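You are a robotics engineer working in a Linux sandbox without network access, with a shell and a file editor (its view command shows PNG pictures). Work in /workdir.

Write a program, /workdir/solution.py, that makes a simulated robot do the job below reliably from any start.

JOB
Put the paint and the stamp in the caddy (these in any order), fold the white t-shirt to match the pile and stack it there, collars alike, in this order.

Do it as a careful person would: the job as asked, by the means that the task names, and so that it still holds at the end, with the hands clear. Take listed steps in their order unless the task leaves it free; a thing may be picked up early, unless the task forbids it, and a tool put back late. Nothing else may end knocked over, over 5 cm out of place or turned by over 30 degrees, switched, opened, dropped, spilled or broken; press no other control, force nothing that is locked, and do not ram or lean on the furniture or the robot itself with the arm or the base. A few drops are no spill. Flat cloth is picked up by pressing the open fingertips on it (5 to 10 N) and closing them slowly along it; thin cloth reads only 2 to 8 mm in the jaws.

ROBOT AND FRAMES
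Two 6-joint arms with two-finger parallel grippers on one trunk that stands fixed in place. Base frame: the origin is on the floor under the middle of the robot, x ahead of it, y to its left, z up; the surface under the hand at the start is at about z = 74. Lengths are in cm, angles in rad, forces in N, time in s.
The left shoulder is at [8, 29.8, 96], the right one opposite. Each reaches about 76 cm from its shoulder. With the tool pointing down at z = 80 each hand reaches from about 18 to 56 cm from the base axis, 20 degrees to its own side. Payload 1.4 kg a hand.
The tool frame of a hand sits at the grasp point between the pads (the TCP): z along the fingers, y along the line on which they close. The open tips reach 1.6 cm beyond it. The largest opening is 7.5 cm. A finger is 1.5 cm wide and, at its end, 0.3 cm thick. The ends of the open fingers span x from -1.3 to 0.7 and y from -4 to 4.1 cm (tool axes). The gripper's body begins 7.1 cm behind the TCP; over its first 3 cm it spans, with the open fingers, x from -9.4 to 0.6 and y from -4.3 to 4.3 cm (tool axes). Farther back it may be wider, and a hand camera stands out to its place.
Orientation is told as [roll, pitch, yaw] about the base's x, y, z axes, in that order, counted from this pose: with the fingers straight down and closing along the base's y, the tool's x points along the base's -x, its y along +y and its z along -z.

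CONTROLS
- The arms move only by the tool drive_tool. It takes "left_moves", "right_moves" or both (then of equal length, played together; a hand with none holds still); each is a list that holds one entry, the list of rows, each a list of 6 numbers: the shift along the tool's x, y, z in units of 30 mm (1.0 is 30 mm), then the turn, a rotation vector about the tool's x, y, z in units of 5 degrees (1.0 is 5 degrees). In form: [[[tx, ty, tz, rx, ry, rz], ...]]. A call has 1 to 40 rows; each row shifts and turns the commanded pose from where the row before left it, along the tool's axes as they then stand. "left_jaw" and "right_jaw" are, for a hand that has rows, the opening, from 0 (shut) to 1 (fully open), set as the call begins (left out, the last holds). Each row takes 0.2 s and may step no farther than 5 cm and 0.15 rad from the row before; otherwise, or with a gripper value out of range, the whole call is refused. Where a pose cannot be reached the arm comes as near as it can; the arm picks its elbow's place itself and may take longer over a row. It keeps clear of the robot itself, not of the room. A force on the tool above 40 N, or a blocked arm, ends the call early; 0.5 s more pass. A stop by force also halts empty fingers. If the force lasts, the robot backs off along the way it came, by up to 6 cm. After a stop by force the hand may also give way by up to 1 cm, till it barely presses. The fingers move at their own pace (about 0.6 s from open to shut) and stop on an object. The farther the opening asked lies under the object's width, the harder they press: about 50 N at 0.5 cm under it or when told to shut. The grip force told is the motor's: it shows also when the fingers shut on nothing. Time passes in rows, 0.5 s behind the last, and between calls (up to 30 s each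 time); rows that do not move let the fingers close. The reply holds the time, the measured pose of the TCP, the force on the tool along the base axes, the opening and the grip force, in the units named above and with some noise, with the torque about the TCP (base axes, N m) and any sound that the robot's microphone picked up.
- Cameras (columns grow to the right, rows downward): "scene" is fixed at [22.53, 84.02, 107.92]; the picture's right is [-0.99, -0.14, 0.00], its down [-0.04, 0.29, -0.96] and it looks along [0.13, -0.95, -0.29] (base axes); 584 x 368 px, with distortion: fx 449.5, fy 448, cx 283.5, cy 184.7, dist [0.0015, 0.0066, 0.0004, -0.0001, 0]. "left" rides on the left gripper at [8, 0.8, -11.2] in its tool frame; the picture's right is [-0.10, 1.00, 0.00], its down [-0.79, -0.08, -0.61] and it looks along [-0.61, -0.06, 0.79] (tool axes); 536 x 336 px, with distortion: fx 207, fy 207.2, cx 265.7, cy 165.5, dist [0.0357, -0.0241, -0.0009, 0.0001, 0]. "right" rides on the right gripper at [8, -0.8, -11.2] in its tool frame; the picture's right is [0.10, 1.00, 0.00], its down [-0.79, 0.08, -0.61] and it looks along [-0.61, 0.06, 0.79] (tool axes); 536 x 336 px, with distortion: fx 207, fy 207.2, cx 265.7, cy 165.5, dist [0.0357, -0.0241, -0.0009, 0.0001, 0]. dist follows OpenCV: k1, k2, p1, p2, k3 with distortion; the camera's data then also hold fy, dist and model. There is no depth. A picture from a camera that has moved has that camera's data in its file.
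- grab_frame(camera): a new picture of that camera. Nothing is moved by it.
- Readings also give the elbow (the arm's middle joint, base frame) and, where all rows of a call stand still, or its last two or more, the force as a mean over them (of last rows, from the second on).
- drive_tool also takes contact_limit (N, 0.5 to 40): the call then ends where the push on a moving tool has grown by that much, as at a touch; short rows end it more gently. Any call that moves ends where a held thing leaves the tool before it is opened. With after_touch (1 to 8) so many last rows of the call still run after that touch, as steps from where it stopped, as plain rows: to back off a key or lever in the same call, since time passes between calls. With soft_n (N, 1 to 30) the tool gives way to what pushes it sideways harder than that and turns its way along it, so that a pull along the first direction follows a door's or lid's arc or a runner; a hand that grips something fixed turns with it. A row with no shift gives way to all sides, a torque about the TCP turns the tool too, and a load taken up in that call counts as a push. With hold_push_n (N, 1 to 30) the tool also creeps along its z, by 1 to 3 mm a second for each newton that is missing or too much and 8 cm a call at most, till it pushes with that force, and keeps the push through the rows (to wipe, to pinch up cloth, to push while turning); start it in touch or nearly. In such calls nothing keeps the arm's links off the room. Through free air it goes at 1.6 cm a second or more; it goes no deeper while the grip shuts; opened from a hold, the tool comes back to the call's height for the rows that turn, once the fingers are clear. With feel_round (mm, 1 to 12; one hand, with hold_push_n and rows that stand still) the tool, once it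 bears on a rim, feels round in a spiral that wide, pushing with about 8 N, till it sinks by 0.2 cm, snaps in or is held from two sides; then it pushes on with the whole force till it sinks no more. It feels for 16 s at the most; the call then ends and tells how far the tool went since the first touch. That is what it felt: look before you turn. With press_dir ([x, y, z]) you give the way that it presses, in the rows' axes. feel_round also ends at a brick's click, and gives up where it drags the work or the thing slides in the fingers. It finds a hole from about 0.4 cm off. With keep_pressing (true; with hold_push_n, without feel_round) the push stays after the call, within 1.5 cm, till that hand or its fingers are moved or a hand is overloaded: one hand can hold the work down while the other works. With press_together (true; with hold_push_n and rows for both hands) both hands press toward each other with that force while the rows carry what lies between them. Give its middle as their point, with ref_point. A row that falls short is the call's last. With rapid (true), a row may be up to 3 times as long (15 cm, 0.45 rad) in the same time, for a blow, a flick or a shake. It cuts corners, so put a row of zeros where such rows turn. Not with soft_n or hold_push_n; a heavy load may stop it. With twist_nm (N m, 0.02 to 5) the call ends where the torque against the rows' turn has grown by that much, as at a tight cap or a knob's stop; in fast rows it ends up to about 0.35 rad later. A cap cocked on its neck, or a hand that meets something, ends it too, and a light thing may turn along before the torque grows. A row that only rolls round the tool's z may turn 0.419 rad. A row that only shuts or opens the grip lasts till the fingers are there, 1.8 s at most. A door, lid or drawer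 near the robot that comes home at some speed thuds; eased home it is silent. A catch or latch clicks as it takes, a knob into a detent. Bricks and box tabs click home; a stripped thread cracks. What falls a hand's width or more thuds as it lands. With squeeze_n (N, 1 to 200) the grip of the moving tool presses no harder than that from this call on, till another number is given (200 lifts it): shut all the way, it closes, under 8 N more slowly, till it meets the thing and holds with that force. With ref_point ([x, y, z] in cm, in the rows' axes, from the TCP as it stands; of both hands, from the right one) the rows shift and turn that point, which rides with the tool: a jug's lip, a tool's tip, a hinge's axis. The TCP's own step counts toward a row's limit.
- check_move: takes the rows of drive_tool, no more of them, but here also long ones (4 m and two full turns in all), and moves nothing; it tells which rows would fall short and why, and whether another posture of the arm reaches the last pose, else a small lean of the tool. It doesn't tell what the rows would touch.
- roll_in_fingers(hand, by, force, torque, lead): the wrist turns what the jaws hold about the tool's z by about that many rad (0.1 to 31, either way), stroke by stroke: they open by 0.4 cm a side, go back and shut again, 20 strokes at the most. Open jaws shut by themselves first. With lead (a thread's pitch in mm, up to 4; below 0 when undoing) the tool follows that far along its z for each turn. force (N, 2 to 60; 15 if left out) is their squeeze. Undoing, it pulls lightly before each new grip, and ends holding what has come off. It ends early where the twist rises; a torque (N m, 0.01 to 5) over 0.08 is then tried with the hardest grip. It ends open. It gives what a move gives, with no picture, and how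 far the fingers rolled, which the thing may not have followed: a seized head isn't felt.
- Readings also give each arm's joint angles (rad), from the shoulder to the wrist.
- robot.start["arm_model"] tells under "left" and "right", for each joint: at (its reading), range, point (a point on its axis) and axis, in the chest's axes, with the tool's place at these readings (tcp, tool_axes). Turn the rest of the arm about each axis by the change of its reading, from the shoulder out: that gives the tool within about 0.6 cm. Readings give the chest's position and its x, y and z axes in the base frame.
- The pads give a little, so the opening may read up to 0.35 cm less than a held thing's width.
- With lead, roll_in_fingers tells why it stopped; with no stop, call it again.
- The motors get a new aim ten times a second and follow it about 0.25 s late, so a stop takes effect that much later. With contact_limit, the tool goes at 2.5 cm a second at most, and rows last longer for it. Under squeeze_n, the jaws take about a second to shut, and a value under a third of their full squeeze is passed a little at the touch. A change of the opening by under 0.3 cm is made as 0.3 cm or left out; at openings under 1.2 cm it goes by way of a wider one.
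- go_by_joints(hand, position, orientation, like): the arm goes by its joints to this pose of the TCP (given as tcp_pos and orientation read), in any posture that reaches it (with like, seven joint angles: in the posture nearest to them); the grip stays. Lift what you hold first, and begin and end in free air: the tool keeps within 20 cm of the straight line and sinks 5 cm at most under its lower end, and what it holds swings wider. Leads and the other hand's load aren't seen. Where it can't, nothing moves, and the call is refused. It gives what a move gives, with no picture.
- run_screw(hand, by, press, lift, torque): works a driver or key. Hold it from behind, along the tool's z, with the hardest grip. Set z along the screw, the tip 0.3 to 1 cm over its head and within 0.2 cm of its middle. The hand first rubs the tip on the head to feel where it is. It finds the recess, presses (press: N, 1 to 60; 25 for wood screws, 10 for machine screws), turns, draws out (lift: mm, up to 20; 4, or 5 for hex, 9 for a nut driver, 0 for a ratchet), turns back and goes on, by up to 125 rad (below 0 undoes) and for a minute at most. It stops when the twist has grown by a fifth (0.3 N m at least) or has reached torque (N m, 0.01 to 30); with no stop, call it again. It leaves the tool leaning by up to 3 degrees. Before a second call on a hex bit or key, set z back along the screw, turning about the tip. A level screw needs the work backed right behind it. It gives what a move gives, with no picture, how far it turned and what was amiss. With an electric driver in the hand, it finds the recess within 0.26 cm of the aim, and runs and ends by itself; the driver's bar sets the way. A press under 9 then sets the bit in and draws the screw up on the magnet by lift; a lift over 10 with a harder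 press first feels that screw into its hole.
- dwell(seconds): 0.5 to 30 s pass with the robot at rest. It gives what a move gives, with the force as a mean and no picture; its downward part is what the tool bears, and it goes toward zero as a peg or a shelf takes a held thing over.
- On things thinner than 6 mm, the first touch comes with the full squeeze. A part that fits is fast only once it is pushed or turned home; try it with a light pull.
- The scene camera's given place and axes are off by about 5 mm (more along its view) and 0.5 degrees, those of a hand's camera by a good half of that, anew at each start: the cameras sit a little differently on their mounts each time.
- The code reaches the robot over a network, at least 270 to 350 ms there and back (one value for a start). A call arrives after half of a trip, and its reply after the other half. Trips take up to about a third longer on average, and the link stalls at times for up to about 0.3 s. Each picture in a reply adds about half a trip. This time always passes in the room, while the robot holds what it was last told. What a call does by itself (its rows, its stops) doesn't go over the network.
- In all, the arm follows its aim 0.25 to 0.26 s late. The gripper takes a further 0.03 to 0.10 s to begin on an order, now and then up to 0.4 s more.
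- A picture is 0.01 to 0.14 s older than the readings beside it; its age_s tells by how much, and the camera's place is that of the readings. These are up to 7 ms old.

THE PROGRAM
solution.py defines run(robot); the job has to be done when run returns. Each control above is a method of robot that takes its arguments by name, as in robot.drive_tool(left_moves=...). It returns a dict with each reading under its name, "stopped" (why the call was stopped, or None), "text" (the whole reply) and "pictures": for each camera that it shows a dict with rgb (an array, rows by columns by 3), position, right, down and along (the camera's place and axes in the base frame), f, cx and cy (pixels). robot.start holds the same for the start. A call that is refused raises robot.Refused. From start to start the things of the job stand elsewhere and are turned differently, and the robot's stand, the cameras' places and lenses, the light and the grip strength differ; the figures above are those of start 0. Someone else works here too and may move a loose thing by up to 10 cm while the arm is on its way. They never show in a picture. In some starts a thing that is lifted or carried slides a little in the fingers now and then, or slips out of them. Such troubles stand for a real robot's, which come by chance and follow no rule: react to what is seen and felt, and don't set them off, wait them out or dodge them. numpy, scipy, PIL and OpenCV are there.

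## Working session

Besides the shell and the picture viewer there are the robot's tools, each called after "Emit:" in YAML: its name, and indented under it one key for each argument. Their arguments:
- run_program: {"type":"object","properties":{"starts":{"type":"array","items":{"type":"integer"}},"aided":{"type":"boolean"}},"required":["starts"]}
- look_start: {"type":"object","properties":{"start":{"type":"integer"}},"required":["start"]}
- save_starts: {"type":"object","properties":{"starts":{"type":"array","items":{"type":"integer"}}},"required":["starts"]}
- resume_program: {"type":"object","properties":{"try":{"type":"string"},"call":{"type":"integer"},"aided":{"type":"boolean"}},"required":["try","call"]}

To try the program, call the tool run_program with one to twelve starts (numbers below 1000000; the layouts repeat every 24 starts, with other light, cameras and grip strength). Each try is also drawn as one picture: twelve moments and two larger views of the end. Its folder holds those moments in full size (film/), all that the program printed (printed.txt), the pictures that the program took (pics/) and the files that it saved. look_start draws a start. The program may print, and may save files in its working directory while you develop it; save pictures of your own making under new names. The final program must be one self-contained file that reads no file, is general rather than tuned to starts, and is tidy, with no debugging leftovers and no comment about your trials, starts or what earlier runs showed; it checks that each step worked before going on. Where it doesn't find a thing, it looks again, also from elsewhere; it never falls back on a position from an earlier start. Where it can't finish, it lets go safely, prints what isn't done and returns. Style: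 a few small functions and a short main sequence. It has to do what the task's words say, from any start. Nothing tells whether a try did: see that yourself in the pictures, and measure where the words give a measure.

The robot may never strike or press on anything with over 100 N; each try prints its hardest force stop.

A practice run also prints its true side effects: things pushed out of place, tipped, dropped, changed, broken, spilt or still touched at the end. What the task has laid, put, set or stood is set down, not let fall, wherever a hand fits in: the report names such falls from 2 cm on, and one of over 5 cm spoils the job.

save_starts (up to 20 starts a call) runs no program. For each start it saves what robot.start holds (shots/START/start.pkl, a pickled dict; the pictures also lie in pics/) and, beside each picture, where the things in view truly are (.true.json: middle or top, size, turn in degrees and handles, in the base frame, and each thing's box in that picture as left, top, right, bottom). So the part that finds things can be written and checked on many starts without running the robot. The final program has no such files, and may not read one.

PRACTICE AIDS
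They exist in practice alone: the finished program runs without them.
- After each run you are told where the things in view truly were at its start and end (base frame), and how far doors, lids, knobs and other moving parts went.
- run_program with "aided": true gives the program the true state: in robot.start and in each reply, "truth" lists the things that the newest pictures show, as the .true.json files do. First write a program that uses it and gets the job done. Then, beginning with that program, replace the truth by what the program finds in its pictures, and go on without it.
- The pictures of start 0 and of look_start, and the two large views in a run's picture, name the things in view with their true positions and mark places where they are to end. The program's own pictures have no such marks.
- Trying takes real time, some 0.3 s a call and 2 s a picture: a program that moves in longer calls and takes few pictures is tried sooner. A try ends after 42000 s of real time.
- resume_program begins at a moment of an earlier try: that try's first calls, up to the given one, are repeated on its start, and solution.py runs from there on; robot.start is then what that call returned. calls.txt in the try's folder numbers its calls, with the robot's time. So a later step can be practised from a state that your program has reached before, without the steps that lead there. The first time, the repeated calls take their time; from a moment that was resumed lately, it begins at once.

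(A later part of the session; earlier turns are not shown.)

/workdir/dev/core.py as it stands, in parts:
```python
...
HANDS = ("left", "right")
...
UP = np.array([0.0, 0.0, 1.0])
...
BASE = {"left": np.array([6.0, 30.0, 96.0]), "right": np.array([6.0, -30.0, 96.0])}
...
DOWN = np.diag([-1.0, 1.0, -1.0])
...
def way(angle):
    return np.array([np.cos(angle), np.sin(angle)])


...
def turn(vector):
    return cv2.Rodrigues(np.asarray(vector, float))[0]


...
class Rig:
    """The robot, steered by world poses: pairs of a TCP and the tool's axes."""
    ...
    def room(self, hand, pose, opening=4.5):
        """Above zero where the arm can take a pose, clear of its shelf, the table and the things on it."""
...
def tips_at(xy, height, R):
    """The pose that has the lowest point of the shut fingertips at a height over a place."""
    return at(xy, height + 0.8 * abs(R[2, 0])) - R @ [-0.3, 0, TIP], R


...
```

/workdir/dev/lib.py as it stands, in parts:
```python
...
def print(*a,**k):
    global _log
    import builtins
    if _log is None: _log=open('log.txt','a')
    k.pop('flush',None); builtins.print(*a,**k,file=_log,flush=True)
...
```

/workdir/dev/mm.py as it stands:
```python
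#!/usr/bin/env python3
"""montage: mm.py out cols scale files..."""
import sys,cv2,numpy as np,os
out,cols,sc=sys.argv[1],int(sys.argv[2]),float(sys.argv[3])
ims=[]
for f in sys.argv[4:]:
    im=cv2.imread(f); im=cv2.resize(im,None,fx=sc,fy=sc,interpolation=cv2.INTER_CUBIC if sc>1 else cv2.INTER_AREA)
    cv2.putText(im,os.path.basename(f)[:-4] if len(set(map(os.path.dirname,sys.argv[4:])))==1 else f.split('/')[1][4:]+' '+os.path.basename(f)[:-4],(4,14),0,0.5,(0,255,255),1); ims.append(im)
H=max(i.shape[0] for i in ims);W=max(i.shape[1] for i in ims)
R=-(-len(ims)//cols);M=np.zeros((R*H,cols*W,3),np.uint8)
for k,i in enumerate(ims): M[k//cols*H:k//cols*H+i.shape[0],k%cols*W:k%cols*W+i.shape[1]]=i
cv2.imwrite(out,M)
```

View /workdir/dev/v.png

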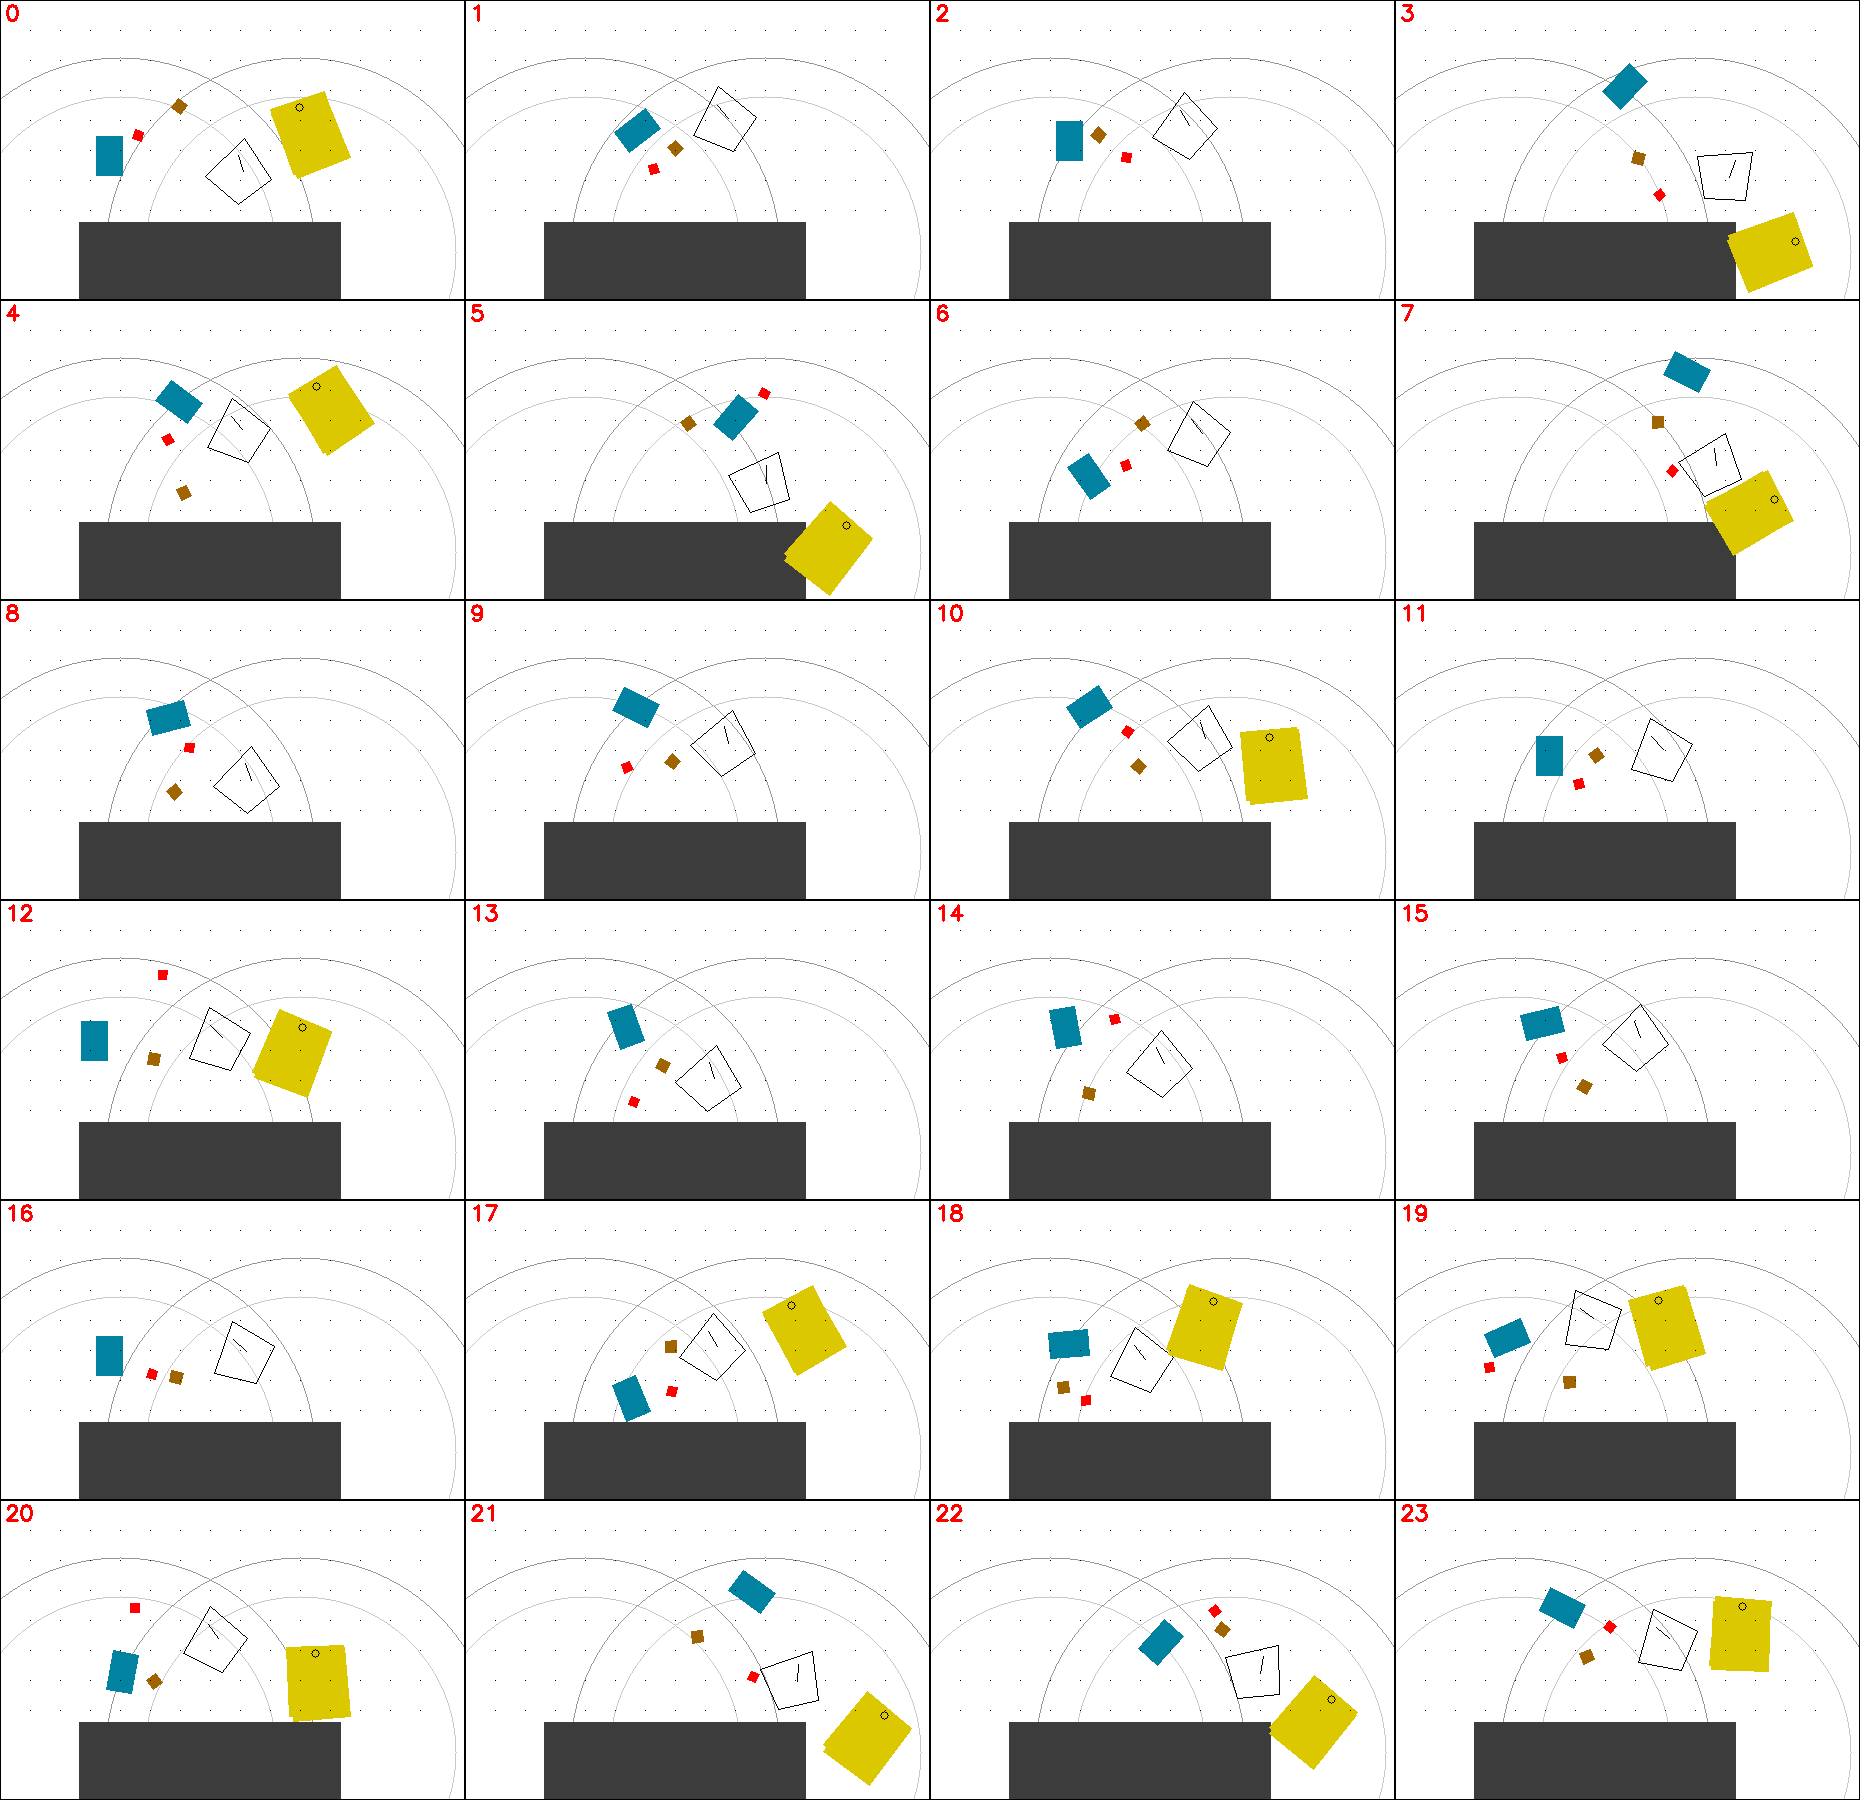

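```bash
cd /workdir/dev; cat > t1.py <<'E'
from core import *
class R0: start={h+k:v for h in HANDS for k,v in(('_orientation',[0,0,0]),('_tcp_pos',[30,0,97]),('_opening',0))}
rig=Rig(R0)
h='left'
for H in (0,5,15,25,30,35,40,45,50,55,60):
    out=[]
    for sides in ([0],[0,.4,.8],[0,.4,.8,1.2]):
        ok=[]
        for r in range(10,80,2):
            xy=BASE[h][:2]+r*way(-0.5); best=-1
            for s in sides:
                for t in np.arange(-1.0,2.0,0.1):
                    R=turn(UP*-0.5)@turn([0,-t,0])@turn([-s,0,0])@DOWN
                    best=max(best,rig.room(h,tips_at(xy,H,R),0))
            if best>0.04: ok.append(r)
        out.append((min(ok),max(ok),len(ok)) if ok else None)
    print(H,out)
E
python3 t1.py; sed -n 1,40p /workdir/runs/012_start160/log.txt | cut -c1-200 | head -5; grep -n "TRUTH" /workdir/runs/012_start{160,16,40,64}/log.txt
```

```text
0 [(14, 68, 28), (14, 68, 28), (14, 68, 28)]
5 [(14, 74, 31), (14, 74, 31), (14, 74, 31)]
15 [(10, 78, 35), (10, 78, 35), (10, 78, 35)]
25 [(10, 78, 35), (10, 78, 35), (10, 78, 35)]
30 [(10, 78, 35), (10, 78, 35), (10, 78, 35)]
35 [(12, 76, 33), (12, 76, 33), (12, 76, 33)]
40 [(12, 76, 33), (12, 76, 33), (12, 76, 33)]
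45 [(14, 74, 31), (14, 74, 31), (14, 74, 31)]
50 [(16, 72, 29), (16, 72, 29), (16, 72, 29)]
55 [(16, 68, 27), (16, 68, 27), (16, 68, 27)]
60 [(18, 64, 24), (18, 64, 24), (18, 64, 24)]
#1 t=3.3 w=3 begin/survey/tour/travel | l [29.57 34.04 99.96] F[-1.7, -1.0, -0.6] o7.5 g0.0 | r [ 25.84 -43.83 100.1 ] F[-1.3, 1.3, -1.0] o7.5 g0.0
#2 t=4.6 w=4 begin/survey/tour/travel | l [ 35.34  35.16 100.85] F[-4.0, -0.7, -2.1] o7.5 g0.0
#4 t=7.2 w=6 begin/survey/tour/travel | l [49.67 26.02 93.34] F[-3.2, -0.1, -1.1] o7.5 g0.1
#6 t=10.7 w=9 begin/survey/tour/travel | l [59.68 10.98 91.02] F[-7.1, 2.1, -0.9] o7.5 g0.1
#8 t=14.3 w=13 begin/survey/tour/travel | l [45.19  7.43 88.68] F[4.3, -2.0, 0.3] o7.5 g0.1
/workdir/runs/012_start160/log.txt:57:TRUTH o0 [[34.9, -15.2, 74.3], [39.8, -11.4, 74.2], [43.7, -17.7, 74.1], [33.4, -1.4, 74.1]] [43.5, -7.9, 74.2] 0.22 80.5 area 334.1875
/workdir/runs/012_start160/log.txt:67:TRUTH s0 [[41.7, 8.0, 93.9], [46.9, 1.7, 89.5], [43.3, 10.3, 105.6], [41.7, 11.0, 118.3]] [43.9, 6.6, 131.0] 0.1 136.7
/workdir/runs/012_start160/log.txt:69:TRUTH s1 [[38.6, -11.7, 74.4], [42.5, -11.8, 74.2], [45.6, -15.7, 79.8], [36.2, -16.7, 93.4]] [41.8, -18.5, 104.9] 0.13 109.8
/workdir/runs/012_start160/log.txt:80:TRUTH s0b [[38.6, -12.0, 74.7], [42.5, -13.0, 74.2], [46.3, -18.0, 75.6], [35.5, -19.6, 77.8]] [40.5, -23.1, 77.6] 0.21 83.8
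/workdir/runs/012_start160/log.txt:82:TRUTH s1b [[38.6, -12.0, 74.7], [42.5, -13.0, 74.2], [46.3, -18.0, 75.6], [35.5, -19.6, 77.8]] [40.5, -23.1, 77.6] 0.21 83.8
/workdir/runs/012_start160/log.txt:103:TRUTH s2 [[55.4, -27.9, 109.5], [52.4, -29.1, 95.3], [59.3, -17.5, 75.3], [61.9, -34.6, 78.9]] [52.3, -27.4, 74.2] 0.13 111.8
/workdir/runs/012_start160/log.txt:105:TRUTH s2b [[58.5, -28.2, 111.7], [55.2, -29.7, 97.5], [57.4, -21.2, 75.0], [66.1, -34.0, 81.2]] [55.7, -32.6, 74.4] 0.12 114.0
/workdir/runs/012_start160/log.txt:114:TRUTH o1 [[31.3, -27.6, 74.8], [41.6, -25.8, 74.7], [56.6, -22.0, 75.1], [61.3, -27.5, 77.0]] [54.8, -33.6, 74.1] 0.29 80.8 area 437.3125
/workdir/runs/012_start16/log.txt:68:TRUTH o0 [[34.9, -15.2, 74.3], [39.8, -11.4, 74.2], [43.7, -17.7, 74.1], [33.4, -1.4, 74.1]] [43.5, -7.9, 74.2] 0.22 80.5 area 332.125
/workdir/runs/012_start40/log.txt:56:TRUTH o0 [[34.9, -15.1, 74.3], [39.8, -11.4, 74.2], [43.7, -17.7, 74.1], [33.4, -1.4, 74.1]] [43.5, -7.9, 74.2] 0.22 80.5 area 331.8125
/workdir/runs/012_start64/log.txt:56:TRUTH o0 [[34.9, -15.2, 74.3], [39.8, -11.4, 74.2], [43.7, -17.7, 74.1], [33.4, -1.4, 74.1]] [43.5, -7.9, 74.2] 0.22 80.5 area 335.8125
```

```bash
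cd /workdir; python3 dev/mm.py dev/v.png 3 0.9 runs/012_start{160,16,40,64}/s[01]*.png; ls runs/012_start{160,16,40,64}/s[01]*.png; tail -12 runs/012_start160/log.txt | cut -c1-330
```

```text
runs/012_start160/s0.png
runs/012_start160/s0b.png
runs/012_start160/s1.png
runs/012_start160/s1b.png
#124 t=229.6 w=703 _run_code/let_go/grip | l [31.03 32.62 79.1 ] F[-1.4, 0.6, 20.9] o3.47 g0.0 | r [ 29.9  -31.93  77.6 ] F[-1.3, -0.4, 0.8] o3.49 g0.0 stops so far: 1, the hardest at 40 N
#125 t=231.0 w=713 _run_code/let_go/move | l [30.15 32.65 85.82] F[-0.8, -0.4, -1.5] o3.5 g0.0 | r [ 30.61 -31.85  85.44] F[-2.5, 0.4, -1.6] o3.49 g0.0 stops so far: 1, the hardest at 40 N
#126 t=233.9 w=718 xsee/see_shirt/travel | l [29.38 34.07 99.23] F[-0.7, 0.0, -1.3] o3.5 g0.1 | r [40.47 -1.8  92.76] F[-6.0, -4.5, -3.0] o7.48 g0.0 stops so far: 1, the hardest at 40 N
#128 t=236.8 w=721 xsee/see_shirt/travel | l [29.61 34.19 99.57] F[-2.0, -1.5, -1.3] o3.5 g0.1 | r [ 51.16 -27.23  95.75] F[-4.0, 0.1, -1.4] o7.48 g0.2 stops so far: 1, the hardest at 40 N
#130 t=239.5 w=724 xsee/see_shirt/travel | l [29.62 34.15 99.64] F[-0.9, 0.3, -0.8] o3.5 g0.1 | r [ 47.65 -34.59  92.72] F[-1.5, -0.5, -0.1] o7.48 g0.1 stops so far: 1, the hardest at 40 N
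#132 t=243.1 w=728 xsee/see_shirt/travel | l [29.65 34.17 99.81] F[-0.4, -0.3, -0.3] o3.5 g0.0 | r [ 39.46 -33.9   91.74] F[-1.0, -0.3, 0.0] o7.48 g0.0 stops so far: 1, the hardest at 40 N
#134 t=246.1 w=731 xsee/see_shirt/travel | l [29.65 34.13 99.89] F[0.5, -1.0, -0.4] o3.5 g0.1 | r [ 31.35 -29.76  91.65] F[-0.8, -0.5, -1.2] o7.48 g0.0 stops so far: 1, the hardest at 40 N
TRUTH o1 [[31.3, -27.6, 74.8], [41.6, -25.8, 74.7], [56.6, -22.0, 75.1], [61.3, -27.5, 77.0]] [54.8, -33.6, 74.1] 0.29 80.8 area 437.3125
  spot left [ 42.41 -27.84] room -0.13 [ 0.35 -0.56 -0.75]
  spot right [ 32.03 -29.67] room 0.19 [ 0.29 -0.2  -0.94]
#136 t=251.4 w=735 _run_code/pinch/travel | l [ 44.3  -23.43  88.89] F[-0.8, -0.5, -0.3] o3.5 g0.1 | r [ 31.39 -29.2   81.81] F[1.8, -0.8, -0.8] o3.49 g0.0 left hand out of reach, approached as far as the arm can: row 18 (row 18: the arm would meet the other arm; short by 4.5 cm and 0.07 rad) stops so far: 1, the hardest at 40 N
#137 t=252.6 w=737 _run_code/pinch/move | l [ 44.19 -23.87  86.58] F[-4.7, 7.6, -0.5] o3.5 g0.1 | r [ 31.45 -29.2   81.63] F[0.5, -0.5, 1.6] o3.49 g0.1 right hand out of reach, approached as far as the arm can: row 1 (row 1: the arm would meet the other arm; short by 0.4 cm and 0.0 rad) stops so far: 1, the hardest at 40 N[ WARN:0@0.029] global loadsave.cpp:275 findDecoder imread_('runs/012_start16/s[01]*.png'): can't open/read file: check file path/integrity
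Traceback (most recent call last):
  File "/workdir/dev/mm.py", line 7, in <module>
    im=cv2.imread(f); im=cv2.resize(im,None,fx=sc,fy=sc,interpolation=cv2.INTER_CUBIC if sc>1 else cv2.INTER_AREA)
                         ~~~~~~~~~~^^^^^^^^^^^^^^^^^^^^^^^^^^^^^^^^^^^^^^^^^^^^^^^^^^^^^^^^^^^^^^^^^^^^^^^^^^^^^^^
cv2.error: OpenCV(4.12.0) /io/opencv/modules/imgproc/src/resize.cpp:4208: error: (-215:Assertion failed) !ssize.empty() in function 'resize'

ls: cannot access 'runs/012_start16/s[01]*.png': No such file or directory
ls: cannot access 'runs/012_start40/s[01]*.png': No such file or directory
ls: cannot access 'runs/012_start64/s[01]*.png': No such file or directory
```

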